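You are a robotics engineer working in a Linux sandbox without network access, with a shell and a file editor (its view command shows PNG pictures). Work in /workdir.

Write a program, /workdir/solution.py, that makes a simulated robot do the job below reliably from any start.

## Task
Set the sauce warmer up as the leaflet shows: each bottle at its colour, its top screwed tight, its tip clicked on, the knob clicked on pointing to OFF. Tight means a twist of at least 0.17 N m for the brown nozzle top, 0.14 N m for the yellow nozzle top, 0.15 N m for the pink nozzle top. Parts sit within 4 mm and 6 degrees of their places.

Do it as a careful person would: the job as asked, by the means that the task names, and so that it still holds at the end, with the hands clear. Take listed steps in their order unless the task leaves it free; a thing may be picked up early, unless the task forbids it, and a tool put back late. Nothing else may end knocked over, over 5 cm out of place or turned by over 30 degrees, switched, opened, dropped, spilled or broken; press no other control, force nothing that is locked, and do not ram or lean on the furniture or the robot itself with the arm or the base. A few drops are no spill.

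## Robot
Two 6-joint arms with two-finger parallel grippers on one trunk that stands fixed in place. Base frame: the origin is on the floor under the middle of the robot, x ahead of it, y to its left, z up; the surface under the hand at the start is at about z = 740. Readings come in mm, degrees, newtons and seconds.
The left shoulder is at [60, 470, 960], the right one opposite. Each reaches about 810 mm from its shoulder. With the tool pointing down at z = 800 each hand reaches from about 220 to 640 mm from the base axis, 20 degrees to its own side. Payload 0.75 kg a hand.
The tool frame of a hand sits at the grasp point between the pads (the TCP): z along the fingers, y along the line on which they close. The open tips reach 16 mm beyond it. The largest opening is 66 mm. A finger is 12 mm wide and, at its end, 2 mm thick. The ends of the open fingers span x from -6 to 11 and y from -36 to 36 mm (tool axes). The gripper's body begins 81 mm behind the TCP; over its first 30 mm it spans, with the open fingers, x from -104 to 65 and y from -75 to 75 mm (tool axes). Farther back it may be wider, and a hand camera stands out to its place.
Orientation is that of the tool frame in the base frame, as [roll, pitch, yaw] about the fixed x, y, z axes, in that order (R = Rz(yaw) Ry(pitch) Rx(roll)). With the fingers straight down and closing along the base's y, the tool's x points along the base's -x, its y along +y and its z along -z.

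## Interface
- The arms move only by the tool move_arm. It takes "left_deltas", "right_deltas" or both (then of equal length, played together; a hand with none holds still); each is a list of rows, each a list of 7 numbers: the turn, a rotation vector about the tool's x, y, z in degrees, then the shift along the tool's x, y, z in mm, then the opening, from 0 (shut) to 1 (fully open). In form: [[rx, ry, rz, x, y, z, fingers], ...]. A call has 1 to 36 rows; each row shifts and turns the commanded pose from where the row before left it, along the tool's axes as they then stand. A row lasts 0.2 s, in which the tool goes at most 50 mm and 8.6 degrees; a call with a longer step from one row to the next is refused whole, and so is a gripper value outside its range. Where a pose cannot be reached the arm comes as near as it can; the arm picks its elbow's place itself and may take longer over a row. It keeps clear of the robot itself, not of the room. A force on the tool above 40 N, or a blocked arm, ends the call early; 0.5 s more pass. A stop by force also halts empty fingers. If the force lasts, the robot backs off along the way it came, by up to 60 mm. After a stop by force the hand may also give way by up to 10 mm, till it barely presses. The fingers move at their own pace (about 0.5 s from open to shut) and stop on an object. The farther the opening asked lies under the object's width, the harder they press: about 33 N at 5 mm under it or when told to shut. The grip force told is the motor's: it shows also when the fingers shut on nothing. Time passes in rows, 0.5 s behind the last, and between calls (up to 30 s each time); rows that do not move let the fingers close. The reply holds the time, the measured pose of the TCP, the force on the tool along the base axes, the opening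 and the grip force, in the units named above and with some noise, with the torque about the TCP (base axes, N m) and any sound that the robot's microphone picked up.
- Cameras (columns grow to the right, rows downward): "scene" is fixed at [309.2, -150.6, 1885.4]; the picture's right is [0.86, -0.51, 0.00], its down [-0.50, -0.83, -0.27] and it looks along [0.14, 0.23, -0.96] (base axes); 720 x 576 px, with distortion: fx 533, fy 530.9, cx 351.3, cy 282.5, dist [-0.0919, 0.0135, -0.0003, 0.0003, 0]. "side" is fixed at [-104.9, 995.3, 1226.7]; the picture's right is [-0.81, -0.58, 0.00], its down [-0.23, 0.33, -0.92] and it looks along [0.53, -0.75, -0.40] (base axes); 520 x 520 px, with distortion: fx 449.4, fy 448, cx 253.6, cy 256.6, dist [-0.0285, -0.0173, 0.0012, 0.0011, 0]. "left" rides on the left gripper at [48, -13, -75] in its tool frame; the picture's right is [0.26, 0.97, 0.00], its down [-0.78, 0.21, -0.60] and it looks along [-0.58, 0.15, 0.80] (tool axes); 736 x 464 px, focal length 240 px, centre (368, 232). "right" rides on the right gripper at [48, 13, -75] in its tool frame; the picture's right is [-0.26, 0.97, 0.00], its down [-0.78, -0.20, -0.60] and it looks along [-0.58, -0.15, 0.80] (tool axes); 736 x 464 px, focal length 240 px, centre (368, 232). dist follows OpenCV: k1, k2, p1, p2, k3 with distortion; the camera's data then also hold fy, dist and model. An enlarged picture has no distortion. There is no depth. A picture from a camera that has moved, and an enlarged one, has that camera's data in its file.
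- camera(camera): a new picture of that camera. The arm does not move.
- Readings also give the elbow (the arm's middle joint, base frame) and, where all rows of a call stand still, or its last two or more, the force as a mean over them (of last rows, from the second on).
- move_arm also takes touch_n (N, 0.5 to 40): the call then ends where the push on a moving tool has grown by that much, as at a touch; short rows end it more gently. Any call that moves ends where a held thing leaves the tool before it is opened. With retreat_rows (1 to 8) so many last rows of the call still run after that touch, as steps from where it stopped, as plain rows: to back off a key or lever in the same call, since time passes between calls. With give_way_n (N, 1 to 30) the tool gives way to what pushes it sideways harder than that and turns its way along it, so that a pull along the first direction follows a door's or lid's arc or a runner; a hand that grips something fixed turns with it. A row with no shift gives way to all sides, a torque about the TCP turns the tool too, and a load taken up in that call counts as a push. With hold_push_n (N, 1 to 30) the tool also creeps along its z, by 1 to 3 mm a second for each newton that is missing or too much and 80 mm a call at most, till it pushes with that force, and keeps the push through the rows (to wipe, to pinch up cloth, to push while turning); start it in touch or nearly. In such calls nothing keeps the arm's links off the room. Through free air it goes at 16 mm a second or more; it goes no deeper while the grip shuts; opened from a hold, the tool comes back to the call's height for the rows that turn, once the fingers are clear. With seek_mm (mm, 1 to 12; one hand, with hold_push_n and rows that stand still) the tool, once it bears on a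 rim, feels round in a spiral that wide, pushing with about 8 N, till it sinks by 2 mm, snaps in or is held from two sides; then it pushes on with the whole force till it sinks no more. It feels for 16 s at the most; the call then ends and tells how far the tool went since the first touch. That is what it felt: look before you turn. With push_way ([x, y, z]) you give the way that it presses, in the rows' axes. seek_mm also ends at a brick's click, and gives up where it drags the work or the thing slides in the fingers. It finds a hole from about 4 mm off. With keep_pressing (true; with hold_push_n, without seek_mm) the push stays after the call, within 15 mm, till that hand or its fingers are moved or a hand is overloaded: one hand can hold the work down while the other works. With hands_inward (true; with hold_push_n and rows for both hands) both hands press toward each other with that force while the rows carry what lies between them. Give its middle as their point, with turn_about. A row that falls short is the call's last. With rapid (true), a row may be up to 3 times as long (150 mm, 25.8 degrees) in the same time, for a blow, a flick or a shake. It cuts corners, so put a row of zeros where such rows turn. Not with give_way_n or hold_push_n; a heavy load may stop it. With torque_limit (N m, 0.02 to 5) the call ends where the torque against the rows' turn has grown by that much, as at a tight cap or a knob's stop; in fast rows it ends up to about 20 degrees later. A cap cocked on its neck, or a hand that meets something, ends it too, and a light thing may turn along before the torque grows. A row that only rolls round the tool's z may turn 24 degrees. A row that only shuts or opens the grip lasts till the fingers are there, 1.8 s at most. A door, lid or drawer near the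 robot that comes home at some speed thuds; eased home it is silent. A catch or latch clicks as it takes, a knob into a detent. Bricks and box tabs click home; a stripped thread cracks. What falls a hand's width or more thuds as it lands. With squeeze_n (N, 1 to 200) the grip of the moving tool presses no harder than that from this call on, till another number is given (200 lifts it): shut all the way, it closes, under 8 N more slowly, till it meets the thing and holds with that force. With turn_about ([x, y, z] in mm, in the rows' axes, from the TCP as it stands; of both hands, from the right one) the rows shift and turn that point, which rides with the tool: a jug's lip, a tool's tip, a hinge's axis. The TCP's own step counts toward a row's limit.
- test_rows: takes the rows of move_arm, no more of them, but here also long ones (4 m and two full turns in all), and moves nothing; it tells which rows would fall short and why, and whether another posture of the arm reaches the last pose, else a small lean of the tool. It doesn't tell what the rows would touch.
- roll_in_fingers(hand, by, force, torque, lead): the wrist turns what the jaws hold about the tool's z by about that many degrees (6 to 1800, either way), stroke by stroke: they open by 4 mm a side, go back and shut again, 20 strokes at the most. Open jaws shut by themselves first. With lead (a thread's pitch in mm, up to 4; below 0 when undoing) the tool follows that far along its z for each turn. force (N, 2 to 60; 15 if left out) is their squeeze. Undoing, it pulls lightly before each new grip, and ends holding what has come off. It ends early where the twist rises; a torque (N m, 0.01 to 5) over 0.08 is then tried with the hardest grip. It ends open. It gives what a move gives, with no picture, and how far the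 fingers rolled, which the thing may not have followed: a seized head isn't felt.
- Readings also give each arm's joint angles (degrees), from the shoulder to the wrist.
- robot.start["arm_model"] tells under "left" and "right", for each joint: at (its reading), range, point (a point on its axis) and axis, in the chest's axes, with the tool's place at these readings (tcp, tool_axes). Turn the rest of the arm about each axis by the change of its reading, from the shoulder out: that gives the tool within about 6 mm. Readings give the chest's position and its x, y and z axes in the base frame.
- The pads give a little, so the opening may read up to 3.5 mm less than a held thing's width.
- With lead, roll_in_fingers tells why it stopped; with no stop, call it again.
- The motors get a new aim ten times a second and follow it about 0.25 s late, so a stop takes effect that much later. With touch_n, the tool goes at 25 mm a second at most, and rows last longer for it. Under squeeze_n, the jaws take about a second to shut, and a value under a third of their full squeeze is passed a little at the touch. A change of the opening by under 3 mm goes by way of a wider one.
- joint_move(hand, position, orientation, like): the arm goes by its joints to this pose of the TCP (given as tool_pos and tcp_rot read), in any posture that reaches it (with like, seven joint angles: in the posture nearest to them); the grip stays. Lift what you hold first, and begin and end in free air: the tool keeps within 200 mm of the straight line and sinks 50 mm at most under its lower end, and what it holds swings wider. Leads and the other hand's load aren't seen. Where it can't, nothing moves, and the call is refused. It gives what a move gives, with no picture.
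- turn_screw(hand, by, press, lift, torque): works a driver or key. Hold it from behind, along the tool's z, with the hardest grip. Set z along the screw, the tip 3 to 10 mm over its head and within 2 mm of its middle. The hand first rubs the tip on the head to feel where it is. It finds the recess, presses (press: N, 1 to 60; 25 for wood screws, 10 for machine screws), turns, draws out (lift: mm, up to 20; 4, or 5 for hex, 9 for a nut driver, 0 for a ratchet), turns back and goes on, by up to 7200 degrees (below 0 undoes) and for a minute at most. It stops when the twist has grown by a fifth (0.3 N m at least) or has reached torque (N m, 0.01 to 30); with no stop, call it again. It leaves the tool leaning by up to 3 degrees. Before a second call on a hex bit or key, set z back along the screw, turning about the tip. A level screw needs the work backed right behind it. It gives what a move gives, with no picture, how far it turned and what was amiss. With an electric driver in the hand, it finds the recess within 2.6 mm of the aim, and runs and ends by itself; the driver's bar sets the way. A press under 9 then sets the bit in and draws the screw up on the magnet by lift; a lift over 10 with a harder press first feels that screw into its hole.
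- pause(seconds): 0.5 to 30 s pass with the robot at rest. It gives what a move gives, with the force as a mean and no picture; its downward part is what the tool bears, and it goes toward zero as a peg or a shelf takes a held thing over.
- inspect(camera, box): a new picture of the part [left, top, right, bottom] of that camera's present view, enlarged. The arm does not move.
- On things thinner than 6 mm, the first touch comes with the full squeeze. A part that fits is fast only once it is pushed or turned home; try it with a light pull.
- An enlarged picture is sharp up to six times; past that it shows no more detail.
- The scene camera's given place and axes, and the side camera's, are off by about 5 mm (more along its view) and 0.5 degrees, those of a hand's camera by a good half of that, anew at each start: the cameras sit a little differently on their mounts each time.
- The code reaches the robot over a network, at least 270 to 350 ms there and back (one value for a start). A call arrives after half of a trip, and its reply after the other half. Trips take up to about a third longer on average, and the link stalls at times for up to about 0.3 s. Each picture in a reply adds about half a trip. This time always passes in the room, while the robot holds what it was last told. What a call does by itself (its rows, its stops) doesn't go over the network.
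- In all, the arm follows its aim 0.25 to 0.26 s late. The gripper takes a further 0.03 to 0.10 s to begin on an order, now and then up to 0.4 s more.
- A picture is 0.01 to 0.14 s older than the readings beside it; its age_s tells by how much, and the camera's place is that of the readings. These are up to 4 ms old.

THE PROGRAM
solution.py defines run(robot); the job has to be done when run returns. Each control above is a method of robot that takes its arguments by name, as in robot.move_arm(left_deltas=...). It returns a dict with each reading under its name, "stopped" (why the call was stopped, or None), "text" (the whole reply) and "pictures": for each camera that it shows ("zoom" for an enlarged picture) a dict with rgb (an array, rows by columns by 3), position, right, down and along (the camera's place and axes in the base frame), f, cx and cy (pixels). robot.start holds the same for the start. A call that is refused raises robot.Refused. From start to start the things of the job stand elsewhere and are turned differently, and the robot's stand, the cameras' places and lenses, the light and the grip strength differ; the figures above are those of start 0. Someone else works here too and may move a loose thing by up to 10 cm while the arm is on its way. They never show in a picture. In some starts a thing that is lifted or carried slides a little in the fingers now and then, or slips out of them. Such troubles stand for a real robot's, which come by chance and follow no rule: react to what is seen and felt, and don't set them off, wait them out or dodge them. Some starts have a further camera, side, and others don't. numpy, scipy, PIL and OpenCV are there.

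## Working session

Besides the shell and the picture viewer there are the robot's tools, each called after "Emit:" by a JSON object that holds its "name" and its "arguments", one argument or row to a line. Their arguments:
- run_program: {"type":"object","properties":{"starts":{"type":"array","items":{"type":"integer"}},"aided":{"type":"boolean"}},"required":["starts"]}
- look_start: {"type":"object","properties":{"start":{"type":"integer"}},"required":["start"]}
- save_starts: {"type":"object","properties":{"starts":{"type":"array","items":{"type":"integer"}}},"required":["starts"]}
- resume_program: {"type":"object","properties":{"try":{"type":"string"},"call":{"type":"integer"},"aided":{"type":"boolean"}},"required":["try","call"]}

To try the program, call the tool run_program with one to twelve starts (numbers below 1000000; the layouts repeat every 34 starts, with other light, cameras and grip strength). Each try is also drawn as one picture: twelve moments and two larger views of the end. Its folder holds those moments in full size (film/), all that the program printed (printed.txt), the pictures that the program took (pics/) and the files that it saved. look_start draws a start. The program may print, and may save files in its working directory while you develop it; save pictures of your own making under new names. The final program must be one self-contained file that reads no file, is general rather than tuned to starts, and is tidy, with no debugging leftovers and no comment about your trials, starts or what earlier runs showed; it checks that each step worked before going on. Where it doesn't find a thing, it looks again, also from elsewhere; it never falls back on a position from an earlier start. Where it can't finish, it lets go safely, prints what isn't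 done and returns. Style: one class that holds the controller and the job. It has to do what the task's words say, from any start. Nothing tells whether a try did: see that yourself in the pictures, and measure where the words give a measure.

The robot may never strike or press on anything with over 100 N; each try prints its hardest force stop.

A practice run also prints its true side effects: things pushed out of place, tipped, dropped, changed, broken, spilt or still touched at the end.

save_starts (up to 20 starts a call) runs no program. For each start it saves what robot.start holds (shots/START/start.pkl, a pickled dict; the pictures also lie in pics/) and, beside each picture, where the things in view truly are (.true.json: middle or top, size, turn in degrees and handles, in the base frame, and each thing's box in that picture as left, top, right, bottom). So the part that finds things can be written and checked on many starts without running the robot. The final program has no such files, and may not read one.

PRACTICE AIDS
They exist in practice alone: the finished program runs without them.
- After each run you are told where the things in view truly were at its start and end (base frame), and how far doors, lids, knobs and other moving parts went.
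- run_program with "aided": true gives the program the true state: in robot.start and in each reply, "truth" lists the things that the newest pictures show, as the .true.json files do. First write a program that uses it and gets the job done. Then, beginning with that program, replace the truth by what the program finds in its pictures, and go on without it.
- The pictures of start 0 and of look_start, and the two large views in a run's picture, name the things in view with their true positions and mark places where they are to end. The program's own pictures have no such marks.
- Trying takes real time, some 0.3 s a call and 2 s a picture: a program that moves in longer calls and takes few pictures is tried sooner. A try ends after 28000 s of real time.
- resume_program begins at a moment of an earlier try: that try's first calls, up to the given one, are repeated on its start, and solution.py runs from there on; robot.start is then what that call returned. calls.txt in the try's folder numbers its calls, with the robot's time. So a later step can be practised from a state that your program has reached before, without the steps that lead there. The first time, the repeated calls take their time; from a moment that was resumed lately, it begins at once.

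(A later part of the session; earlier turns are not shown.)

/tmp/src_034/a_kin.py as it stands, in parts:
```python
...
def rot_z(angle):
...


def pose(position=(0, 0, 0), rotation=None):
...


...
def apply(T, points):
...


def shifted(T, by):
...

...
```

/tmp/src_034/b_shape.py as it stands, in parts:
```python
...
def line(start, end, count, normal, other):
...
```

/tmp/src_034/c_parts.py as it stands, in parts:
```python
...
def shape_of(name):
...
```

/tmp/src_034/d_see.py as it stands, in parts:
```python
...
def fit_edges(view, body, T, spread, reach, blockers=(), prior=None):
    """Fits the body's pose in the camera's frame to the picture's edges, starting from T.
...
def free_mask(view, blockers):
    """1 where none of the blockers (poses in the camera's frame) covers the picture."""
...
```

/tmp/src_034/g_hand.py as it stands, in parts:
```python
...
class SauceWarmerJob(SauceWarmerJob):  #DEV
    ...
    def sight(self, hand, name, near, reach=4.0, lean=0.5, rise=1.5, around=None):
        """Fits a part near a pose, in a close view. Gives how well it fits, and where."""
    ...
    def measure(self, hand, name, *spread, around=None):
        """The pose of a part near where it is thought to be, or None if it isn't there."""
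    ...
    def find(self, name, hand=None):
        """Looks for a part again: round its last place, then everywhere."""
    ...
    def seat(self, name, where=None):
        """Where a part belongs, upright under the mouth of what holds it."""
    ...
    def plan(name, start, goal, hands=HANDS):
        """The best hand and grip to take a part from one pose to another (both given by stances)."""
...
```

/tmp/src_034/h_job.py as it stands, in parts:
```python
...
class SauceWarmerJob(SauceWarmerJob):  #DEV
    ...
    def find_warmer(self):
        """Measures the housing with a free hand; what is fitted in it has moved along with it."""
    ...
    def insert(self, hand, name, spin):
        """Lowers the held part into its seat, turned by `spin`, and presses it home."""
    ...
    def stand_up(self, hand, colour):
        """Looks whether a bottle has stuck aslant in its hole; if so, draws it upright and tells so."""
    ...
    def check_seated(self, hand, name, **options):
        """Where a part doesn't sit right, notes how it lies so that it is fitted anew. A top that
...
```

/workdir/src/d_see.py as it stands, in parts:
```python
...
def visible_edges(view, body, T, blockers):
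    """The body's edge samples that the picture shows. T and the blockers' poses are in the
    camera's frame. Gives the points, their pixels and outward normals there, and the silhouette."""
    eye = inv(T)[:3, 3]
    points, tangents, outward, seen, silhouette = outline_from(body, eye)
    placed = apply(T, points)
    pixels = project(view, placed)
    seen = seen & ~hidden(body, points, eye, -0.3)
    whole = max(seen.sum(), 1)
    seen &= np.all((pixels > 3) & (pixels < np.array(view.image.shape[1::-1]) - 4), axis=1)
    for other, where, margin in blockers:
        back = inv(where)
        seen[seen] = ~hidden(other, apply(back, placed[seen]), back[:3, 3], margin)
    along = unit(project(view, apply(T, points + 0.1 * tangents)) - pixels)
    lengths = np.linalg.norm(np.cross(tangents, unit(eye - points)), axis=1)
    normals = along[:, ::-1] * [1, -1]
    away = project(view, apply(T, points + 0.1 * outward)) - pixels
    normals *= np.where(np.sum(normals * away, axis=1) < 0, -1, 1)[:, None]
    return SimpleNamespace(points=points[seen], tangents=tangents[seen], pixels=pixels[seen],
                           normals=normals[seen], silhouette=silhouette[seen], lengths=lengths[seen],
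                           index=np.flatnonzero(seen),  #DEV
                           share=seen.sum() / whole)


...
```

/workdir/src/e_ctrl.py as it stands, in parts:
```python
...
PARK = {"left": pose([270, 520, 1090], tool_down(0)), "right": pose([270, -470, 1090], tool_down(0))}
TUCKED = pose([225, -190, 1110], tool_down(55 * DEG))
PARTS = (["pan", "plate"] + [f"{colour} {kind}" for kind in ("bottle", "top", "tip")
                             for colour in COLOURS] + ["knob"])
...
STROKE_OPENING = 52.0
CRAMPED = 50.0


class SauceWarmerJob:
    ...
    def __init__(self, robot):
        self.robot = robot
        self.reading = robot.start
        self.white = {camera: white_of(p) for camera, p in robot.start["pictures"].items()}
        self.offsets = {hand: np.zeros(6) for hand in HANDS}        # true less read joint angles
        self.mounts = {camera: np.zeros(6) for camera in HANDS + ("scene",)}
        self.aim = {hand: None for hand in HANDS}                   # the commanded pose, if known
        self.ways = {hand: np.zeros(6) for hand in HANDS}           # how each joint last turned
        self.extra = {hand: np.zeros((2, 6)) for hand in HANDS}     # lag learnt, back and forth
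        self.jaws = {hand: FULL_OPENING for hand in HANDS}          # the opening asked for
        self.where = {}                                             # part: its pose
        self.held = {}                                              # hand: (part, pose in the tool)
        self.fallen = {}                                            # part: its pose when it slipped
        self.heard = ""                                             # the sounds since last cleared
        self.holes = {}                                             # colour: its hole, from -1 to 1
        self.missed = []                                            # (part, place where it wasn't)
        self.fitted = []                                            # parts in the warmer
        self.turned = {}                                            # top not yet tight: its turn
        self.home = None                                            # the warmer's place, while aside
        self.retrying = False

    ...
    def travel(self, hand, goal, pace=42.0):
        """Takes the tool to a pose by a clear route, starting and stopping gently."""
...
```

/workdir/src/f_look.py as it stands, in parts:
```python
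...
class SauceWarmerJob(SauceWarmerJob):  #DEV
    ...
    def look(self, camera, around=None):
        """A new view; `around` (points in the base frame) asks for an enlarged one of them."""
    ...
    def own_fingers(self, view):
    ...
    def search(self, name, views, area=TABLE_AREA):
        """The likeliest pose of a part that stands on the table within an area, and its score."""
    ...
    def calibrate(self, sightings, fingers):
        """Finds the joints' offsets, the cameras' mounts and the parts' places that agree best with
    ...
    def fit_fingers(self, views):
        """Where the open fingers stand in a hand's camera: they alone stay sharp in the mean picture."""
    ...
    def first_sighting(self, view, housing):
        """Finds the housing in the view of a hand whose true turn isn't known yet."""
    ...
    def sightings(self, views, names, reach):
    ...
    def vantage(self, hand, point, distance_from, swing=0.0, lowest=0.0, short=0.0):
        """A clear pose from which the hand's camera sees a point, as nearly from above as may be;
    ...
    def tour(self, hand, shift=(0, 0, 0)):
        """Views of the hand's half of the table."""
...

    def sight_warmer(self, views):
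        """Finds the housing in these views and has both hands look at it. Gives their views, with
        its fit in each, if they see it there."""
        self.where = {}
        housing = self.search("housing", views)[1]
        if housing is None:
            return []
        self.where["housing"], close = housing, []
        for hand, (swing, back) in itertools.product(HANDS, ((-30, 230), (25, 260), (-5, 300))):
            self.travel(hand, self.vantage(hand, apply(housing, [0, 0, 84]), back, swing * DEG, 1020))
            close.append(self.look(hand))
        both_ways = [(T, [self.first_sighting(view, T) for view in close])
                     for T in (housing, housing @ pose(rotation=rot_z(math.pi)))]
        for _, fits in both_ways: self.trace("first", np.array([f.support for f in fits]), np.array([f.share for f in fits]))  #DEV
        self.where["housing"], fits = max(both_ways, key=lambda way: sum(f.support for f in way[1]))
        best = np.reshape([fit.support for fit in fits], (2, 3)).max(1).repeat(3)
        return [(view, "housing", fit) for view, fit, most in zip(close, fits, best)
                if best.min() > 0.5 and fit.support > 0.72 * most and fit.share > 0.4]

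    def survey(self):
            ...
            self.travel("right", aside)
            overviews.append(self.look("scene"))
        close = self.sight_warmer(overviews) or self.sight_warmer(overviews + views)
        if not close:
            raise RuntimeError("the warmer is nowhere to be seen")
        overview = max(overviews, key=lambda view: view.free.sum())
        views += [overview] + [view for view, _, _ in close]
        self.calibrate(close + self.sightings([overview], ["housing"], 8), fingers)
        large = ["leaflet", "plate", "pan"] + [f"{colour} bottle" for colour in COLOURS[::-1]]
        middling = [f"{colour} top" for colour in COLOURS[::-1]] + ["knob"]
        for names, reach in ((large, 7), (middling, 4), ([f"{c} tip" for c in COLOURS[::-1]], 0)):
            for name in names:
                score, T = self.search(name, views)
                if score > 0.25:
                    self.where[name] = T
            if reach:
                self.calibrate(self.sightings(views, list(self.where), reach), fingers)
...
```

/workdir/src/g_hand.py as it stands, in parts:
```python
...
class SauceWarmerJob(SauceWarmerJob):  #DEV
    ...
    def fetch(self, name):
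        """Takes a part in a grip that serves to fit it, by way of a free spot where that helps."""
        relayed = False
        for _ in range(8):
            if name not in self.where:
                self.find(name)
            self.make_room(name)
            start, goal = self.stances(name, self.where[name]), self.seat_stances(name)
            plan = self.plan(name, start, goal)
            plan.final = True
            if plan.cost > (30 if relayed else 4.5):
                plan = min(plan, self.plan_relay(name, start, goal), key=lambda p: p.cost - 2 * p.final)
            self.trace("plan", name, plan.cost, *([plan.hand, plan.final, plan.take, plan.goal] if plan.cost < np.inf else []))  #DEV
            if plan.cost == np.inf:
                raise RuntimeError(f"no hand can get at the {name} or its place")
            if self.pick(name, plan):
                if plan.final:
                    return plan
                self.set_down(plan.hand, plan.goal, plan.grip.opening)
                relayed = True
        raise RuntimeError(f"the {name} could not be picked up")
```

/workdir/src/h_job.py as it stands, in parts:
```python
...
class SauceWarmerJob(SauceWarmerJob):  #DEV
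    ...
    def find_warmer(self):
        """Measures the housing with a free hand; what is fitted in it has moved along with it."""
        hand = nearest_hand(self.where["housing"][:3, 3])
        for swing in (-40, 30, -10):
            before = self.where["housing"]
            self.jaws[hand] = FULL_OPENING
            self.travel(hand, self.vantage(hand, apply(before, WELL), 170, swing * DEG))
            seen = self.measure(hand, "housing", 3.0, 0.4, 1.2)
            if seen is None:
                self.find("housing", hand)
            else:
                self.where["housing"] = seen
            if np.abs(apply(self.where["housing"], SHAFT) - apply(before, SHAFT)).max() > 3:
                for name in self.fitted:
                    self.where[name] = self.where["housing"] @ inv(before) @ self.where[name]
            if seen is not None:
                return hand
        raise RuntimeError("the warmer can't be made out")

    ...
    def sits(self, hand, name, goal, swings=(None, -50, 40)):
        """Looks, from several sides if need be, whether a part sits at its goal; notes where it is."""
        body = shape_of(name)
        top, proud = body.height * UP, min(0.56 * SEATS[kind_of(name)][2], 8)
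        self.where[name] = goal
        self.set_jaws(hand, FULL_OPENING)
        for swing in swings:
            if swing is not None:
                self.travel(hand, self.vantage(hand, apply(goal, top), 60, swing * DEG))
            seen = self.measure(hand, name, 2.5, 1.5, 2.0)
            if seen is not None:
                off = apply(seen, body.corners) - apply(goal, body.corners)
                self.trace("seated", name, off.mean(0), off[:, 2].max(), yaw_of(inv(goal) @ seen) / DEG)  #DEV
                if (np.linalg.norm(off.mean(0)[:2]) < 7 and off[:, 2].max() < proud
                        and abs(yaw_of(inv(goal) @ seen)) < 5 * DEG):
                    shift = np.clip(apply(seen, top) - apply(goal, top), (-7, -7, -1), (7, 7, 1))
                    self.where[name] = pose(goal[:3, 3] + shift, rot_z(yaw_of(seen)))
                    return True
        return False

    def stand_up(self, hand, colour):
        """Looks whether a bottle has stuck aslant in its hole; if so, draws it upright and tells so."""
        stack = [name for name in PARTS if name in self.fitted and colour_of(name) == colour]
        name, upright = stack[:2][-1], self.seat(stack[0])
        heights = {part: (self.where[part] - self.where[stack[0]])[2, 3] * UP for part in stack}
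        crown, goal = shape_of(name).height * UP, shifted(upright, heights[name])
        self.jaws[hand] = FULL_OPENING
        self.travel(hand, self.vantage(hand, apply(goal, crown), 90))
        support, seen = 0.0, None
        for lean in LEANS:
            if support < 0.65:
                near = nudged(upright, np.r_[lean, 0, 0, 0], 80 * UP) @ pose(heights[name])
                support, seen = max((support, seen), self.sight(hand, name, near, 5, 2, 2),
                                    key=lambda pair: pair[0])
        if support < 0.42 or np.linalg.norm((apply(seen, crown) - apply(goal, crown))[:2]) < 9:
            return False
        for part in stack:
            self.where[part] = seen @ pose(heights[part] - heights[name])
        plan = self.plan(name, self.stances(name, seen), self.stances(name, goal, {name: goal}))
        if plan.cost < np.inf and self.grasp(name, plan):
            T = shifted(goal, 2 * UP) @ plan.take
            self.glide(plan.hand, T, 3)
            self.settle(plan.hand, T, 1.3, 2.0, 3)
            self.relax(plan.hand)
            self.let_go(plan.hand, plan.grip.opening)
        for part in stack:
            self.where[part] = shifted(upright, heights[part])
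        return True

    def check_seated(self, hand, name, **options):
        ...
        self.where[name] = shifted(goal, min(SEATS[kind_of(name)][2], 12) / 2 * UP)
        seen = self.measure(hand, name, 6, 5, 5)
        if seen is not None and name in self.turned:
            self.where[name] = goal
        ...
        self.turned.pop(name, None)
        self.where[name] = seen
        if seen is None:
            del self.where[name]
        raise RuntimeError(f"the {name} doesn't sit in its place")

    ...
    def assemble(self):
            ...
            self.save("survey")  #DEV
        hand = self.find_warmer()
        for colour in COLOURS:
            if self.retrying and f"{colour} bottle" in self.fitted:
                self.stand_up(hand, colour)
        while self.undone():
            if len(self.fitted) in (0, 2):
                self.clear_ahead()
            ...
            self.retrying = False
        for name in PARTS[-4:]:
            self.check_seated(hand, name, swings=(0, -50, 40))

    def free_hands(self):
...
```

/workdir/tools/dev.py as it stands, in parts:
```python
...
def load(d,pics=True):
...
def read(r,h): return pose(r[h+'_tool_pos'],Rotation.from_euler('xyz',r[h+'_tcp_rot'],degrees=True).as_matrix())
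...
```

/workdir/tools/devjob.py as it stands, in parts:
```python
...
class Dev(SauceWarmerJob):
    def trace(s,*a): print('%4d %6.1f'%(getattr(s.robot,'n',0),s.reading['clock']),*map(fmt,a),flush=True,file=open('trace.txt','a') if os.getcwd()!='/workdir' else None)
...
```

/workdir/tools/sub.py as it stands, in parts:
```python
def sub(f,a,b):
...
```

```bash
cd /workdir && python3 - <<'E'
import sys; sys.path.insert(0,'tools')
from sub import sub
s=open('src/f_look.py').read()
a=s.index('    def sight_warmer(self');b=s.index('        large = ["leaflet"')
s=s[:a]+'''    def sight_warmer(self, clues, toured):
        """Has both hands look at where the clues (views) show the housing. Gives their sightings of
        it, in those views and the first of their tours, if they do see it there."""
        self.where = {}
        housing = self.search("housing", clues)[1]
        if housing is None:
            return []
        self.where["housing"], close = housing, []
        for hand in HANDS[::-1]:
            close += [view for view in toured if view.camera == hand][:2]
            for swing, back in ((-30, 230), (25, 260)):
                self.travel(hand, self.vantage(hand, apply(housing, [0, 0, 84]), back, swing * DEG, 1020))
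                close.append(self.look(hand))
        both_ways = [(T, [self.first_sighting(view, T) for view in close])
                     for T in (housing, housing @ pose(rotation=rot_z(math.pi)))]
        for _, fits in both_ways: self.trace("first", np.array([f.support for f in fits]), np.array([f.share for f in fits]))  #DEV
        self.where["housing"], fits = max(both_ways, key=lambda way: sum(f.support for f in way[1]))
        best = np.reshape([fit.support for fit in fits], (2, 4)).max(1).repeat(4)
        return [(view, "housing", fit) for view, fit, most in zip(close, fits, best)
                if best.min() > 0.5 and fit.support > 0.72 * most and fit.share > 0.4]

    def survey(self):
        """Finds all parts, and with them the errors of the arms' readings and the cameras' mounts."""
        fingers, overviews, views = {}, [], []
        for hand in HANDS:
            own = self.tour(hand)
            fingers[hand] = self.fit_fingers(own)
            for view in own:
                view.free = free_mask(view, self.own_fingers(view))
            views += own
        for aside in (PARK["right"], TUCKED):
            self.travel("right", aside)
            overviews.append(self.look("scene"))
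        close = self.sight_warmer(overviews, views) or self.sight_warmer(overviews + views, views)
        if not close:
            raise RuntimeError("the warmer is nowhere to be seen")
        overview = max(overviews, key=lambda view: view.free.sum())
        views += [overview] + [view for view, _, _ in close if all(view is not v for v in views)]
        self.calibrate(close + self.sightings([overview], ["housing"], 8), fingers)
'''+s[b:]
open('src/f_look.py','w').write(s)

sub('h','''        for swing in (-40, 30, -10):
            before = self.where["housing"]
''','''        for swing, least in ((-40, 0.6), (30, 0.56), (-10, 0.5), (-40, 0.3)):
            before = self.where["housing"]
''')
sub('h','''            seen = self.measure(hand, "housing", 3.0, 0.4, 1.2)
            if seen is None:
                self.find("housing", hand)
            else:
                self.where["housing"] = seen
''','''            support, seen = self.sight(hand, "housing", before, 3.0, 0.4, 1.2)
            if support > least:
                self.where["housing"] = seen
            else:
                self.find("housing", hand)
''')
sub('h','''            if seen is not None:
                return hand
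''','''            if support > least:
                return hand
''')
sub('h','''            seen = self.measure(hand, name, 2.5, 1.5, 2.0)
            if seen is not None:
''','''            support, seen = self.sight(hand, name, goal, 2.5, 1.5, 2.0)
            if support > SURE:
''')
sub('h','''        seen = self.measure(hand, name, 6, 5, 5)
        if seen is not None and name in self.turned:''','''        support, seen = self.sight(hand, name, self.where[name], 6, 5, 5)
        if support > SURE and name in self.turned:''')
sub('h','''        self.where[name] = seen
        if seen is None:
            del self.where[name]
''','''        self.where[name] = seen
        if support < SURE:
            self.fallen[name] = self.where.pop(name)
''')
sub('h','''        name, upright = stack[:2][-1], self.seat(stack[0])
        heights = {part: (self.where[part] - self.where[stack[0]])[2, 3] * UP for part in stack}
        crown, goal = shape_of(name).height * UP, shifted(upright, heights[name])
        self.jaws[hand] = FULL_OPENING
        self.travel(hand, self.vantage(hand, apply(goal, crown), 90))
        support, seen = 0.0, None
''','''        heights = {part: (self.where[part] - self.where[stack[0]])[2, 3] * UP for part in stack}
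        name = stack[:2][-1]
        crown = shape_of(name).height * UP
        self.jaws[hand] = FULL_OPENING
        self.travel(hand, self.vantage(hand, apply(self.seat(stack[0]), heights[name] + crown), 70))
        plate = self.measure(hand, "plate", 2.5, 0.4, 1.0)
        upright = self.seat(stack[0], None if plate is None else {"plate": plate})
        goal, support, seen = shifted(upright, heights[name]), 0.0, None
''')
sub('h','''        if support < 0.42 or np.linalg.norm((apply(seen, crown) - apply(goal, crown))[:2]) < 9:
''','''        self.trace("lean", name, (apply(seen, crown) - apply(goal, crown))[:2] if support else "")  #DEV
        if support < SURE or np.linalg.norm((apply(seen, crown) - apply(goal, crown))[:2]) < 6:
''')
sub('h','''        hand = self.find_warmer()
        for colour in COLOURS:''','''        for name in list(self.fallen):
            self.find(name)
        hand = self.find_warmer()
        for colour in COLOURS:''')
sub('h','''        for name in PARTS[-4:]:
            self.check_seated(hand, name, swings=(0, -50, 40))
''','''        for colour in COLOURS:
            self.stand_up(hand, colour)
            self.check_seated(hand, f"{colour} tip")
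        self.check_seated(hand, "knob", swings=(0, -50, 40))
''')
sub('e','''CRAMPED = 50.0
''','''CRAMPED = 50.0                                               # the cost of a pose with hardly any room
SURE = 0.5                                                   # the share of edges met in a sure fit
''')
sub('g','''            if plan.cost == np.inf:
                raise RuntimeError(f"no hand can get at the {name} or its place")''','''            if plan.cost == np.inf:
                self.fallen[name] = self.where.pop(name)
                raise RuntimeError(f"no hand can get at the {name} or its place")''')
sub('e','# part: its pose when it slipped','# part astray: its last pose')
sub('d','whole = max(seen.sum(), 1)','whole = max(seen.sum(), 0.4 * len(seen))')
E
cat tools/refit.py; cat > /tmp/panr.py <<'E'
import sys; sys.path.insert(0,'/workdir/tools')
from devjob import *
F=sorted(glob.glob('/workdir/runs/0[23][894]*/fits/*_pan*.pkl'));V=[]
for f in F[::3]:
    d=pickle.load(open(f,'rb'))
    if d['support']<.55: continue
    v=SimpleNamespace(**d['view']);v.image=cv2.imdecode(d['png'],1).astype(np.float32)/np.float32(d['white']);V.append((v,d))
print(len(V));base=SHAPES['pan']
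for r in (2,4,5,6,7,8,10,12):
    E=[line(c+r*1.02*rot_z(a+np.pi/8)[:,0],c+r*1.02*rot_z(a+np.pi/8)[:,0]+83*UP,10,rot_z(a)[:,0],rot_z(a+np.pi/4)[:,0]) for a in np.arange(8)*np.pi/4 for c in [np.sign(rot_z(a+np.pi/8)[:,0])*(111.7-r,46.6-r,0)]]
    b=SimpleNamespace(**{**vars(base),'edges':np.vstack([base.edges]+E)});W=[]
    for v,d in V:
        fit=fit_edges(v,b,d['pose'],d['spread'],1,d['blockers'],d['T0']);W+=list(fit.weights[fit.seen.index>=len(base.edges)])
    print(r,len(W),np.mean(W).round(2))
E
python3 /tmp/panr.py
```

```text
"""refit.py MAXSUPPORT RUNGLOB... : runs fit_part again on saved fits"""
import sys; sys.path.insert(0,'/workdir/tools')
from devjob import *
def loadfit(f):
    d=pickle.load(open(f,'rb'));v=SimpleNamespace(**d['view'],layers={})
    v.image=cv2.imdecode(d['png'],1).astype(np.float32)/np.float32(d['white'])
    v.free=free_mask(v,d['blockers'][:1]);d['v']=v;return d
def files(globs,lo,hi):
    for g in globs:
        for f in sorted(glob.glob(f'/workdir/runs/{g}/fits/*.pkl')):
            if lo<pickle.load(open(f,'rb'))['support']<hi: yield f
if __name__=='__main__':
    j=Dev.__new__(Dev);j.robot=SimpleNamespace(n=0)
    for f in files(sys.argv[2:],0.1,float(sys.argv[1])):
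        d=loadfit(f);n=d['name'].replace(' held','');t=time.time()
        fit=fit_part(d['v'],n,d['T0'],d['spread'],d['blockers'])
        j.white={d['v'].camera:d['white']};j.eye=lambda v:d['eye'];j.robot.n+=1;j.shown(d['v'],n,fit)
        print(j.robot.n,f[14:-4].replace('/fits',''),'%.2f -> %.2f'%(d['support'],fit.support),fmt((d['eye']@fit.pose-d['eye']@d['pose'])[:3,3]),'%.1fs'%(time.time()-t))
113
2 229 0.3
4 233 0.31
5 237 0.32
6 242 0.32
7 248 0.31
8 255 0.32
10 0 nan
12 0 nan
numpy/_core/fromnumeric.py:3860: RuntimeWarning: Mean of empty slice.
  return _methods._mean(a, axis=axis, dtype=dtype,
numpy/_core/_methods.py:144: RuntimeWarning: invalid value encountered in scalar divide
  ret = ret.dtype.type(ret / rcount)
```

```bash
cd /workdir && ls && ls src tools && wc -l src/*.py
```

```text
pics
runs
shots
solution.py
src
start0
tools
view
src:
__pycache__
a_kin.py
b_shape.py
c_parts.py
d_see.py
e_ctrl.py
f_look.py
g_hand.py
h_job.py

tools:
__pycache__
boxfit.py
build.py
bundle.py
calls.py
dev.py
devjob.py
devsol.sh
f1.py
f2.py
geo.py
kinfit.py
mont.py
moves.py
ortho0.py
plancheck.py
play.py
refine.py
refit.py
replay.py
scr.py
servo.py
servo2.py
servo3.py
shake.py
spot.py
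sub.py
t1.py
t2.py
tr.sh
truth.py
   133 src/a_kin.py
   118 src/b_shape.py
   203 src/c_parts.py
   342 src/d_see.py
   277 src/e_ctrl.py
   317 src/f_look.py
   407 src/g_hand.py
   370 src/h_job.py
  2167 total
```

```bash
cd /workdir && cat src/a_kin.py src/b_*.py
```

```text
import functools
import itertools
import math
from types import SimpleNamespace

import cv2
import numpy as np
from scipy.optimize import least_squares
from scipy.spatial import ConvexHull
from scipy.spatial.transform import Rotation

# ----------------------------------------------------------------------------------------------
# Poses (4 x 4, mm) and the arm's kinematics (joint angles in radians, the left arm unmirrored)
# ----------------------------------------------------------------------------------------------
HANDS = ("left", "right")
SHOULDER = {"left": np.array([60.0, 470.0, 960.0]), "right": np.array([60.0, -470.0, 960.0])}
UPPER_ARM, UPPER_BEND, FOREARM, HAND_LENGTH = 305.85, math.radians(11.23), 300.0, 199.8
JOINT_LOW = np.radians([-170, -100, 6, -170, -100, -170])
JOINT_HIGH = np.radians([170, 69, 172, 170, 123, 170])
FULL_OPENING = 66.0
UP = np.array([0.0, 0.0, 1.0])
DEG = math.pi / 180


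def unit(v):
    return v / np.maximum(np.linalg.norm(v, axis=-1, keepdims=True), 1e-12)


def wrap(angle, period=2 * math.pi):
    return (angle + period / 2) % period - period / 2


def rot(vector):
    return cv2.Rodrigues(np.asarray(vector, float))[0]


def rotvec(matrix):
    return Rotation.from_matrix(matrix).as_rotvec()


def rot_y(angle):
    c, s = math.cos(angle), math.sin(angle)
    return np.array([[c, 0, s], [0, 1, 0], [-s, 0, c]])


def rot_z(angle):
    c, s = math.cos(angle), math.sin(angle)
    return np.array([[c, -s, 0], [s, c, 0], [0, 0, 1]])


def pose(position=(0, 0, 0), rotation=None):
    T = np.eye(4)
    T[:3, 3] = position
    if rotation is not None:
        T[:3, :3] = rotation
    return T


def turns(vectors):
    """Many poses at once, from rotation vectors."""
    poses = np.tile(np.eye(4), (len(vectors), 1, 1))
    poses[:, :3, :3] = Rotation.from_rotvec(vectors).as_matrix()
    return poses


def spins(angles):
    """Many poses at once, from turns about z."""
    poses = np.tile(np.eye(4, dtype=np.float32), (len(angles), 1, 1))
    poses[:, 0, 0] = poses[:, 1, 1] = np.cos(angles)
    poses[:, 1, 0] = np.sin(angles)
    poses[:, 0, 1] = -poses[:, 1, 0]
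    return poses


def inv(T):
    return pose(-T[:3, :3].T @ T[:3, 3], T[:3, :3].T)


def apply(T, points):
    return np.asarray(points, float) @ T[:3, :3].T + T[:3, 3]


def shifted(T, by):
    return pose(T[:3, 3] + by, T[:3, :3])


def yaw_of(T):
    return math.atan2(T[1, 0], T[0, 0])


def forward(hand, q, with_axes=False):
    """Tool pose for joint angles; with_axes also gives each joint's axis and a point on it."""
    waist = rot_z(q[0])
    elbow = SHOULDER[hand] + UPPER_ARM * (waist @ rot_y(q[1] + UPPER_BEND))[:, 2]
    fore = waist @ rot_y(q[1] + q[2]) @ rot_z(q[3])
    wrist = elbow + FOREARM * fore[:, 2]
    tool = fore @ rot_y(q[4]) @ rot_z(q[5])
    T = pose(wrist + HAND_LENGTH * tool[:, 2], tool)
    if not with_axes:
        return T
    axes = np.array([UP, waist[:, 1], waist[:, 1], fore[:, 2], fore[:, 1], tool[:, 2]])
    return T, axes, np.array([SHOULDER[hand], SHOULDER[hand], elbow, wrist, wrist, wrist])


def jacobian(hand, q):
    T, axes, points = forward(hand, q, True)
    return np.vstack([np.cross(axes, T[:3, 3] - points).T, axes.T])


def inverse(hand, T):
    """Joint angles (elbow up, wrist bent down) for a tool pose, or None when out of reach."""
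    wrist = T[:3, 3] - HAND_LENGTH * T[:3, 2] - SHOULDER[hand]
    cosine = (wrist @ wrist - UPPER_ARM ** 2 - FOREARM ** 2) / (2 * UPPER_ARM * FOREARM)
    if abs(cosine) > 1:
        return None
    bend = math.acos(cosine)
    lean = math.atan2(math.hypot(wrist[0], wrist[1]), wrist[2])
    lean -= math.atan2(FOREARM * math.sin(bend), UPPER_ARM + FOREARM * cosine)
    q = [math.atan2(wrist[1], wrist[0]), lean - UPPER_BEND, bend + UPPER_BEND]
    R = (rot_z(q[0]) @ rot_y(q[1] + q[2])).T @ T[:3, :3]
    return np.array(q + [math.atan2(R[1, 2], R[0, 2]), math.acos(np.clip(R[2, 2], -1, 1)),
                         math.atan2(R[2, 1], -R[2, 0])])


def nearest_hand(point):
    return min(HANDS, key=lambda hand: np.linalg.norm(point - SHOULDER[hand]))


def tool_down(heading, tilt=0.0, towards=None):
    """Tool axes with the fingers down and the camera looking along `heading`; with `tilt` the
    fingers point out by that much in the direction `towards`."""
    towards = heading if towards is None else towards
    return rot_z(towards) @ rot_y(-tilt) @ rot_z(heading - towards) @ rot_y(math.pi)
from a_kin import *  #DEV


# ----------------------------------------------------------------------------------------------
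# Shapes. An edge sample is a row: point, tangent and the normals of the two faces that meet there.
# ----------------------------------------------------------------------------------------------
def circle(radius, count, x=0.0, y=0.0):
    """Points and tangents round a circle, anticlockwise."""
    a = (np.arange(count) + 0.5) * 2 * math.pi / count
    return np.c_[x + radius * np.cos(a), y + radius * np.sin(a), -np.sin(a), np.cos(a)]


def rectangle(length, width, counts, x=0.0, y=0.0, corner=2.0):
    """Points and tangents along the straight sides of a rectangle, anticlockwise."""
    sides = []
    for k, (along, across) in enumerate([(length, width), (width, length)] * 2):
        s = (np.arange(counts[k % 2]) + 0.5) / counts[k % 2] - 0.5
        t = rot_z(k * math.pi / 2)[:2, 0]
        points = np.outer(s * (along - 2 * corner), t) + np.array([t[1], -t[0]]) * across / 2
        sides.append(np.c_[points + [x, y], np.tile(t, (len(s), 1))])
    return np.vstack(sides)


def level(outline, z):
    return np.c_[outline[:, :2], np.full(len(outline), float(z))]


def rim(outline, z, above=90.0, below=0.0):
    """A level edge; above and below are the elevations of its faces' normals (180: a hole)."""
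    out = np.c_[outline[:, 3], -outline[:, 2], np.zeros(len(outline))]
    normals = [out * math.cos(a * DEG) + UP * math.sin(a * DEG) for a in (above, below)]
    return np.hstack([level(outline, z), level(outline[:, 2:], 0)] + normals)


def line(start, end, count, normal, other):
    start, end = np.array(start, float), np.array(end, float)
    points = start + np.outer((np.arange(count) + 0.5) / count, end - start)
    return np.c_[points, np.tile(np.r_[unit(end - start), normal, other], (count, 1))]


def posts(length, width, low, high, count, x=0.0):
    """The four upright edges of a box."""
    return np.vstack([line([x + i * length / 2, j * width / 2, low],
                           [x + i * length / 2, j * width / 2, high], count, [i, 0, 0], [0, j, 0])
                      for i in (-1, 1) for j in (-1, 1)])


def moved_edges(T, edges):
    turned = (edges.reshape(-1, 3) @ T[:3, :3].T).reshape(-1, 12)
    turned[:, :3] += T[:3, 3]
    return turned


def grid(*values):
    return np.array(list(itertools.product(*values)), float)


def shape(edges, solids, profile=()):
    """A shape from its edge samples and the corner points of its convex pieces."""
    corners = np.vstack(solids)
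    planes = [np.unique(ConvexHull(s).equations.round(5), axis=0) for s in solids]
    middle = (corners.min(0) + corners.max(0)) / 2
    return SimpleNamespace(edges=np.vstack(edges), planes=planes, solids=solids, corners=corners,
                           profile=np.array(profile, float), middle=middle,
                           height=corners[:, 2].max(),
                           radius=np.linalg.norm(corners[:, :2], axis=1).max(),
                           bound=np.linalg.norm(corners - middle, axis=1).max())


def turned(profile, pieces, counts, edges=(), solids=()):
    """A shape turned from (radius, height) pairs; pieces are the profile's convex stretches."""
    steps = np.diff(profile, axis=0)
    slopes = np.r_[-90, np.degrees(np.arctan2(-steps[:, 0], steps[:, 1])), 90]
    rims = [rim(circle(r, n), z, slopes[k + 1], slopes[k])
            for k, ((r, z), n) in enumerate(zip(profile, counts)) if n]
    hulls = [np.vstack([level(circle(r, 16), z) for r, z in profile[a:b + 1]]) for a, b in pieces]
    return shape(rims + list(edges), hulls + list(solids), profile)


def outline_from(body, eye):
    """Edge samples as seen from eye, those of a turned shape's flanks included: points, tangents,
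    outward directions, which of them show (a rounded edge only in outline) and which are outline."""
    E = body.edges
    to_eye = unit(eye - E[:, :3])
    first, second = (np.sum(E[:, k:k + 3] * to_eye, axis=1) > 0 for k in (6, 9))
    alike = np.sum(E[:, 6:9] * E[:, 9:], axis=1)
    shows = np.where((alike > 0.7) & (alike < 0.9999), first ^ second, first | second)
    parts = [(E[:, :3], E[:, 3:6], E[:, 6:9] + E[:, 9:], shows, first ^ second)]
    for (r0, z0), (r1, z1) in zip(body.profile, body.profile[1:]):
        count = int(min(16, (z1 - z0) // 1.6))
        if not count:
            continue
        cosine = (r0 + (eye[2] - z0) * (r1 - r0) / (z1 - z0)) / (math.hypot(*eye[:2]) + 1e-9)
        for side in (-1, 1):
            a = math.atan2(eye[1], eye[0]) + side * math.acos(np.clip(cosine, -1, 1))
            out = rot_z(a)[:, 0]
            L = line(out * r0 + UP * z0, out * r1 + UP * z1, count, out, out)
            seen = np.full(count, abs(cosine) < 0.9)
            parts.append((L[:, :3], L[:, 3:6], L[:, 6:9], seen, seen))
    return [np.concatenate(column) for column in zip(*parts)]


def hidden(body, points, eye, margin):
    """Which points the body, grown by margin, hides from the eye (all in the body's frame)."""
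    result = np.zeros(len(points), bool)
    for planes in body.planes:
        at_point = points @ planes[:, :3].T + planes[:, 3] - margin
        at_eye = planes[:, :3] @ eye + planes[:, 3] - margin
        crossing = at_point / (at_point - at_eye + 1e-9)
        enter = np.where(at_point > 0, np.where(at_eye > 0, 2.0, crossing), 0.0).max(1)
        leave = np.where((at_point <= 0) & (at_eye > 0), crossing, 1.0).min(1)
        result |= enter < leave
    return result


def distance(body, points):
    """About how far points (in the body's frame) lie outside the body."""
    return np.min([(points @ p[:, :3].T + p[:, 3]).max(1) for p in body.planes], axis=0)
```

```bash
cd /workdir && cat src/c_parts.py
```

```text
from b_shape import *  #DEV


# ----------------------------------------------------------------------------------------------
# The parts, each in its own frame with the origin under its middle. The housing's x runs toward
# the knob and its y toward OFF; the knob's y is its pointer.
# ----------------------------------------------------------------------------------------------
TABLE = 740.0
COLOURS = ("brown", "yellow", "pink")
TIGHT = {"brown": 0.17, "yellow": 0.14, "pink": 0.15}
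WELL = np.array([-32.3, 5.9, 20.0])
SHAFT = np.array([119.1, 6.0, 87.0])
HOLE_PITCH = 71.0
RELIEF_CORNER = np.float32([0, -800])
NO_POINTS = np.zeros((0, 3))


def described(body, core=NO_POINTS, ring=NO_POINTS, period=None):
    """Adds points that show the part's colour (core), points beside it that don't (ring), and
    the turn after which it looks the same again (None: it is round)."""
    body.core, body.ring, body.period = core, ring, period
    return body


def housing_shape():
    x, y, _ = WELL
    edges = [rim(rectangle(311.6, 131.4, (36, 18)), 83.7),
             rim(rectangle(226.2, 95.2, (28, 14), x, y), 83.7, below=180),
             rim(rectangle(311.6, 131.4, (16, 8)), 20, above=0),
             rim(circle(7.1, 16, *SHAFT[:2]), 87), posts(311.6, 131.4, 20, 83.7, 7)]
    edges += [rim(rectangle(69, 14.4, (5, 2), -35 + 71.4 * k, -53), 83.7, below=90)
              for k in (-1, 0, 1)]
    walls = [grid((-156, 156), (-66, y - 48), (0, 83.7)), grid((-156, 156), (y + 48, 66), (0, 83.7)),
             grid((-156, x - 113), (-66, 66), (0, 83.7)), grid((x + 113, 156), (-66, 66), (0, 83.7))]
    floor = grid((-156, 156), (-66, 66), (0, WELL[2] - 1))
    core = np.vstack([grid((92, 120, 147), (-52, -38, 52), (83.7,)),
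                      grid((-130, -80, -30, 20), (60,), (83.7,))])
    return described(shape(edges, walls + [floor]), core, period=2 * math.pi)


def pan_shape():
    edges = [rim(rectangle(222.8, 92.8, (30, 12), corner=10), 83),
             rim(rectangle(223.5, 93, (12, 5), corner=10), 0, above=0, below=-90),
             rim(rectangle(220.4, 89.8, (16, 6), corner=10), 1.2, above=180, below=90)]
    walls = [grid((-111.4, 111.4), (45 * s, 46.4 * s), (0, 83)) for s in (-1, 1)]
    walls += [grid((110 * s, 111.4 * s), (-46.4, 46.4), (0, 83)) for s in (-1, 1)]
    return described(shape(edges, walls + [grid((-111, 111), (-46, 46), (0, 1.2))]), period=math.pi)


def plate_shape():
    edges = [rim(rectangle(232, 98, (24, 10)), 12.2)]
    edges += [rim(circle(27.1, 24, k * HOLE_PITCH), 12.2, below=180) for k in (-1, 0, 1)]
    solids = [grid((-116, 116), (-49, 49), (8.5, 12.2))]
    for x in (-113.3, 113.3):
        edges += [rim(rectangle(4.6, 31.4, (1, 6), x, corner=1), 32), posts(4.6, 31.4, 12, 32, 3, x)]
        solids.append(grid((x - 2.3, x + 2.3), (-15.7, 15.7), (12, 32)))
    core = grid((-104, -36, 36, 104), (-36, 36), (12.2,))
    ring = np.vstack([grid((-71, 0, 71), (0,), (12.2,)), grid((-60, 60), (-68, 68), (12.2,))])
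    return described(shape(edges, solids), core, ring, math.pi)


def leaflet_shape():
    sheet = pose([0, -96, 4.5], rot([60.1 * DEG, 0, 0]))
    edges = [rim(rectangle(421, 300, (30, 20), 0, 150), 0, below=90),
             rim(rectangle(159, 65, (24, 12), 101, 43), 0, below=90)]
    solid = np.vstack([apply(sheet, grid((-210, 210), (0, 300), (0,))),
                       grid((-210, 210), (-96, 96), (0,))])
    core = apply(sheet, grid((150, 176), (18, 68), (0.5,)))
    return described(shape([moved_edges(sheet, e) for e in edges], [solid]), core,
                     period=2 * math.pi)


def bottle_shape():
    body = turned([(24.5, 0), (26, 1.8), (26, 123.6), (16, 134.3), (16, 148.6)],
                  [(0, 3), (3, 4)], [0, 24, 64, 0, 40], [rim(circle(15, 40), 148.6, below=180)])
    return described(body, grid((0,), (-17, 0, 17), (25, 70, 112)), grid((0,), (-35, 35), (40, 110)))


def top_shape():
    body = turned([(19.9, 0), (20, 16), (8.9, 16), (4.4, 32), (3.4, 32), (3.4, 42)],
                  [(0, 1), (2, 3), (4, 5)], [32, 48, 16, 0, 0, 12])
    return described(body, level(circle(13, 8), 12), grid((-8, 8), (-27, 27), (8,)))


def tip_shape():
    body = turned([(6.9, 0), (6.9, 14), (5.1, 18.8)], [(0, 2)], [24, 16, 24])
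    return described(body, level(circle(2.5, 4), 11), grid((-3, 3), (-13, 13), (10,)))


def knob_shape():
    body = turned([(16.9, 0), (16.9, 8.5), (15.5, 12)], [(0, 2)], [32, 32, 24],
                  [rim(rectangle(9.9, 26.6, (4, 12), corner=1.5), 23.8), posts(9.9, 26.6, 12, 23.8, 3),
                   rim(rectangle(2.8, 9.3, (2, 8), 0, 7.6, 0), 25.5, below=90)],
                  [grid((-4.95, 4.95), (-13.3, 13.3), (12, 23.8))])
    return described(body, level(circle(11, 8), 8), level(circle(26, 8), 8), 2 * math.pi)


SHAPES = {"housing": housing_shape(), "leaflet": leaflet_shape(), "pan": pan_shape(),
          "plate": plate_shape(), "bottle": bottle_shape(), "top": top_shape(),
          "tip": tip_shape(), "knob": knob_shape()}


# For each kind: what it sits in, where, and how deep it goes in before it rests.
SEATS = {"pan": ("housing", WELL, 63.7), "plate": ("pan", (0, 0, 74.5), 8.5),
         "bottle": ("plate", (0, 0, -71), 83.2), "top": ("{} bottle", (0, 0, 141.4), 7.2),
         "tip": ("{} top", (0, 0, 32.7), 9.3), "knob": ("housing", SHAFT, 8.4)}
THREAD_TURN, THREAD_DEPTH = 720 * DEG, 6.0

# For each kind: the tilts (degrees) at which it may come to rest on something level.
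LYING = {"pan": (0, 0, 0, 90, -90), "plate": (0,), "bottle": (0, 90, 90), "top": (0, 90, 122),
         "tip": (0, 90), "knob": (0, 90)}


def kind_of(name):
    return name.split()[-1]


def shape_of(name):
    return SHAPES[kind_of(name)]


def holder_of(name):
    return SEATS[kind_of(name)][0].format(name.split()[0])


def gripped_with(name):
    """The part, and what the fingers may come close to when they hold it in its place."""
    return (name, holder_of(name)) if kind_of(name) in ("plate", "top") else (name,)


def colour_of(name):
    return {"housing": "red", "leaflet": "red", "plate": "black", "knob": "black",
            "pan": None}.get(name, name.split()[0])


# ----------------------------------------------------------------------------------------------
# The hand, in the tool's frame
# ----------------------------------------------------------------------------------------------
MOUNT = {"left": pose([48, -12.7, -75], rot(np.radians([-31.146, -23.976, 72.432]))),
         "right": pose([48, 12.7, -75], rot(np.radians([-25.673, -33.356, 100.788])))}
PADS = np.array([2.0, 0.0, 13.0])


def fingers_shape(opening):
    edges, solids = [], []
    for s in (-1, 1):
        def at(x, out, z):
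            return [x, s * (opening / 2 + out), z]
        inward = [0, -s, 0]
        edges += [line(at(-2.2, 0.6, 16.7), at(8.6, 0.6, 16.7), 10, inward, [0, 0, 1]),
                  line(at(-2.2, 0.6, 16.7), at(-20.4, 5.6, -34.8), 16, inward, [-1, 0, 0]),
                  line(at(8.6, 0.6, 16.7), at(15.4, 7.3, -34.8), 8, inward, [1, 0, 0]),
                  line(at(7.7, 2.8, 16.7), at(18.2, 25.1, -34.8), 16, [1, 0, 0], [0, s, 0])]
        solids.append(np.array([at(-2.2, 0.6, 16.7), at(8.6, 0.6, 16.7), at(7.7, 2.8, 16.7),
                                at(-28, 10, -60), at(18.5, 11, -60), at(23, 35, -60),
                                at(-25, 33, -60)]))
    return shape(edges, solids)


def hand_balls(opening):
    """Balls (x, y, z, radius) that cover the fingers, the gripper's body and its two cameras."""
    balls = [[x, s * (opening / 2 + out), z, radius] for s in (-1, 1)
             for xs, out, z, radius in (((-1, 3, 7), 1.5, 14, 2), ((-3, 2, 7), 4, 6, 3.5),
                                        ((-5, 1, 7), 7, -4, 5.5), ((-9, 0, 8), 11, -18, 8),
                                        ((-13, -2, 9), 15, -34, 10), ((-19, -4, 11), 20, -52, 13),
                                        ((-14, 10), 20, -72, 15))
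             for x in xs]
    return np.vstack([balls, grid((-18, 4, 26), (-61, -40, -20, 0, 20, 40, 61), (-95,), (16,)),
                      grid((54,), (-13, 13), (-82,), (15,)),
                      grid((-50, -82), (-10, 10), (-116,), (24,)),
                      grid((0,), (0,), (-135, -170, -200), (38,))])


def grips_at(x, y, floor, width, opening, tilts, count, heading=0.0, cost=0.0):
    """Grips that pinch a part at (x, y) with the fingertips down to `floor`, one for each tilt.
    Each may also be taken turned about the part's axis, by any of `count` equal steps."""
    grips = []
    for tilt in tilts:
        R = tool_down(heading * DEG, tilt * DEG)
        lowest = min(R[2] @ (-2.2, 0, 16.7), R[2] @ (8.6, 0, 16.7))
        at = np.r_[(x, y) - R[:2] @ PADS, floor - lowest]
        angles = np.arange(count) * 2 * math.pi / count
        grips.append(SimpleNamespace(poses=[pose(rotation=rot_z(a)) @ pose(at, R) for a in angles],
                                     spins=angles, width=width, opening=opening,
                                     cost=cost + abs(tilt) / 10))
    return grips


BOTH_WAYS = (0, 8, -8, 16, -16, 24, -24, 32)
GRIPS = {"housing": sum((grips_at(x, -53.7, 62, 24, 46, BOTH_WAYS, 1, heading, abs(x - 10) / 15)
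                         for x in (10, -20) for heading in (0, 180)), []),
         "pan": sum((grips_at(0, 45.8 * s, 66, 1.4, 30, BOTH_WAYS, 2)
                     + grips_at(110.7 * s, 0, 62, 1.4, 30, (35, -35, 45, -45), 2, 90, 15)
                     for s in (-1, 1)), []),
         "plate": sum((grips_at(0, 38 * s, 4, 21.8, 42, BOTH_WAYS, 2)
                       + grips_at(35.5 * s, 0, 4, 17.5, 38, BOTH_WAYS, 2, 90) for s in (-1, 1)), []),
         "bottle": grips_at(0, 0, 97, 51.8, 66, (0, 6, 12, 20, 30, 40, 50, 60, 70, 80), 24),
         "top": (grips_at(0, 0, 5, 39.8, 56, (0, 4, 8, 12, 16, 22, 30, 38), 24)
                 + grips_at(0, 0, 3, 39.8, 56, (48, 80), 24, cost=15)),
         "tip": (grips_at(0, 0, 5, 13.8, 30, (0, 5, 10, 16, 22, 27, 32, 38), 24)
                 + grips_at(0, 0, 3, 13.8, 30, (48, 70), 24, cost=15)),
         "knob": (grips_at(0, 0, 14, 9.6, 24, BOTH_WAYS + (-32, 40, -40, 48, -48), 2, 90)
                  + grips_at(0, 0, 2.5, 33.8, 50, (0, 8, 16, 24, 32, 38, 48, 58), 24, cost=3))}
```

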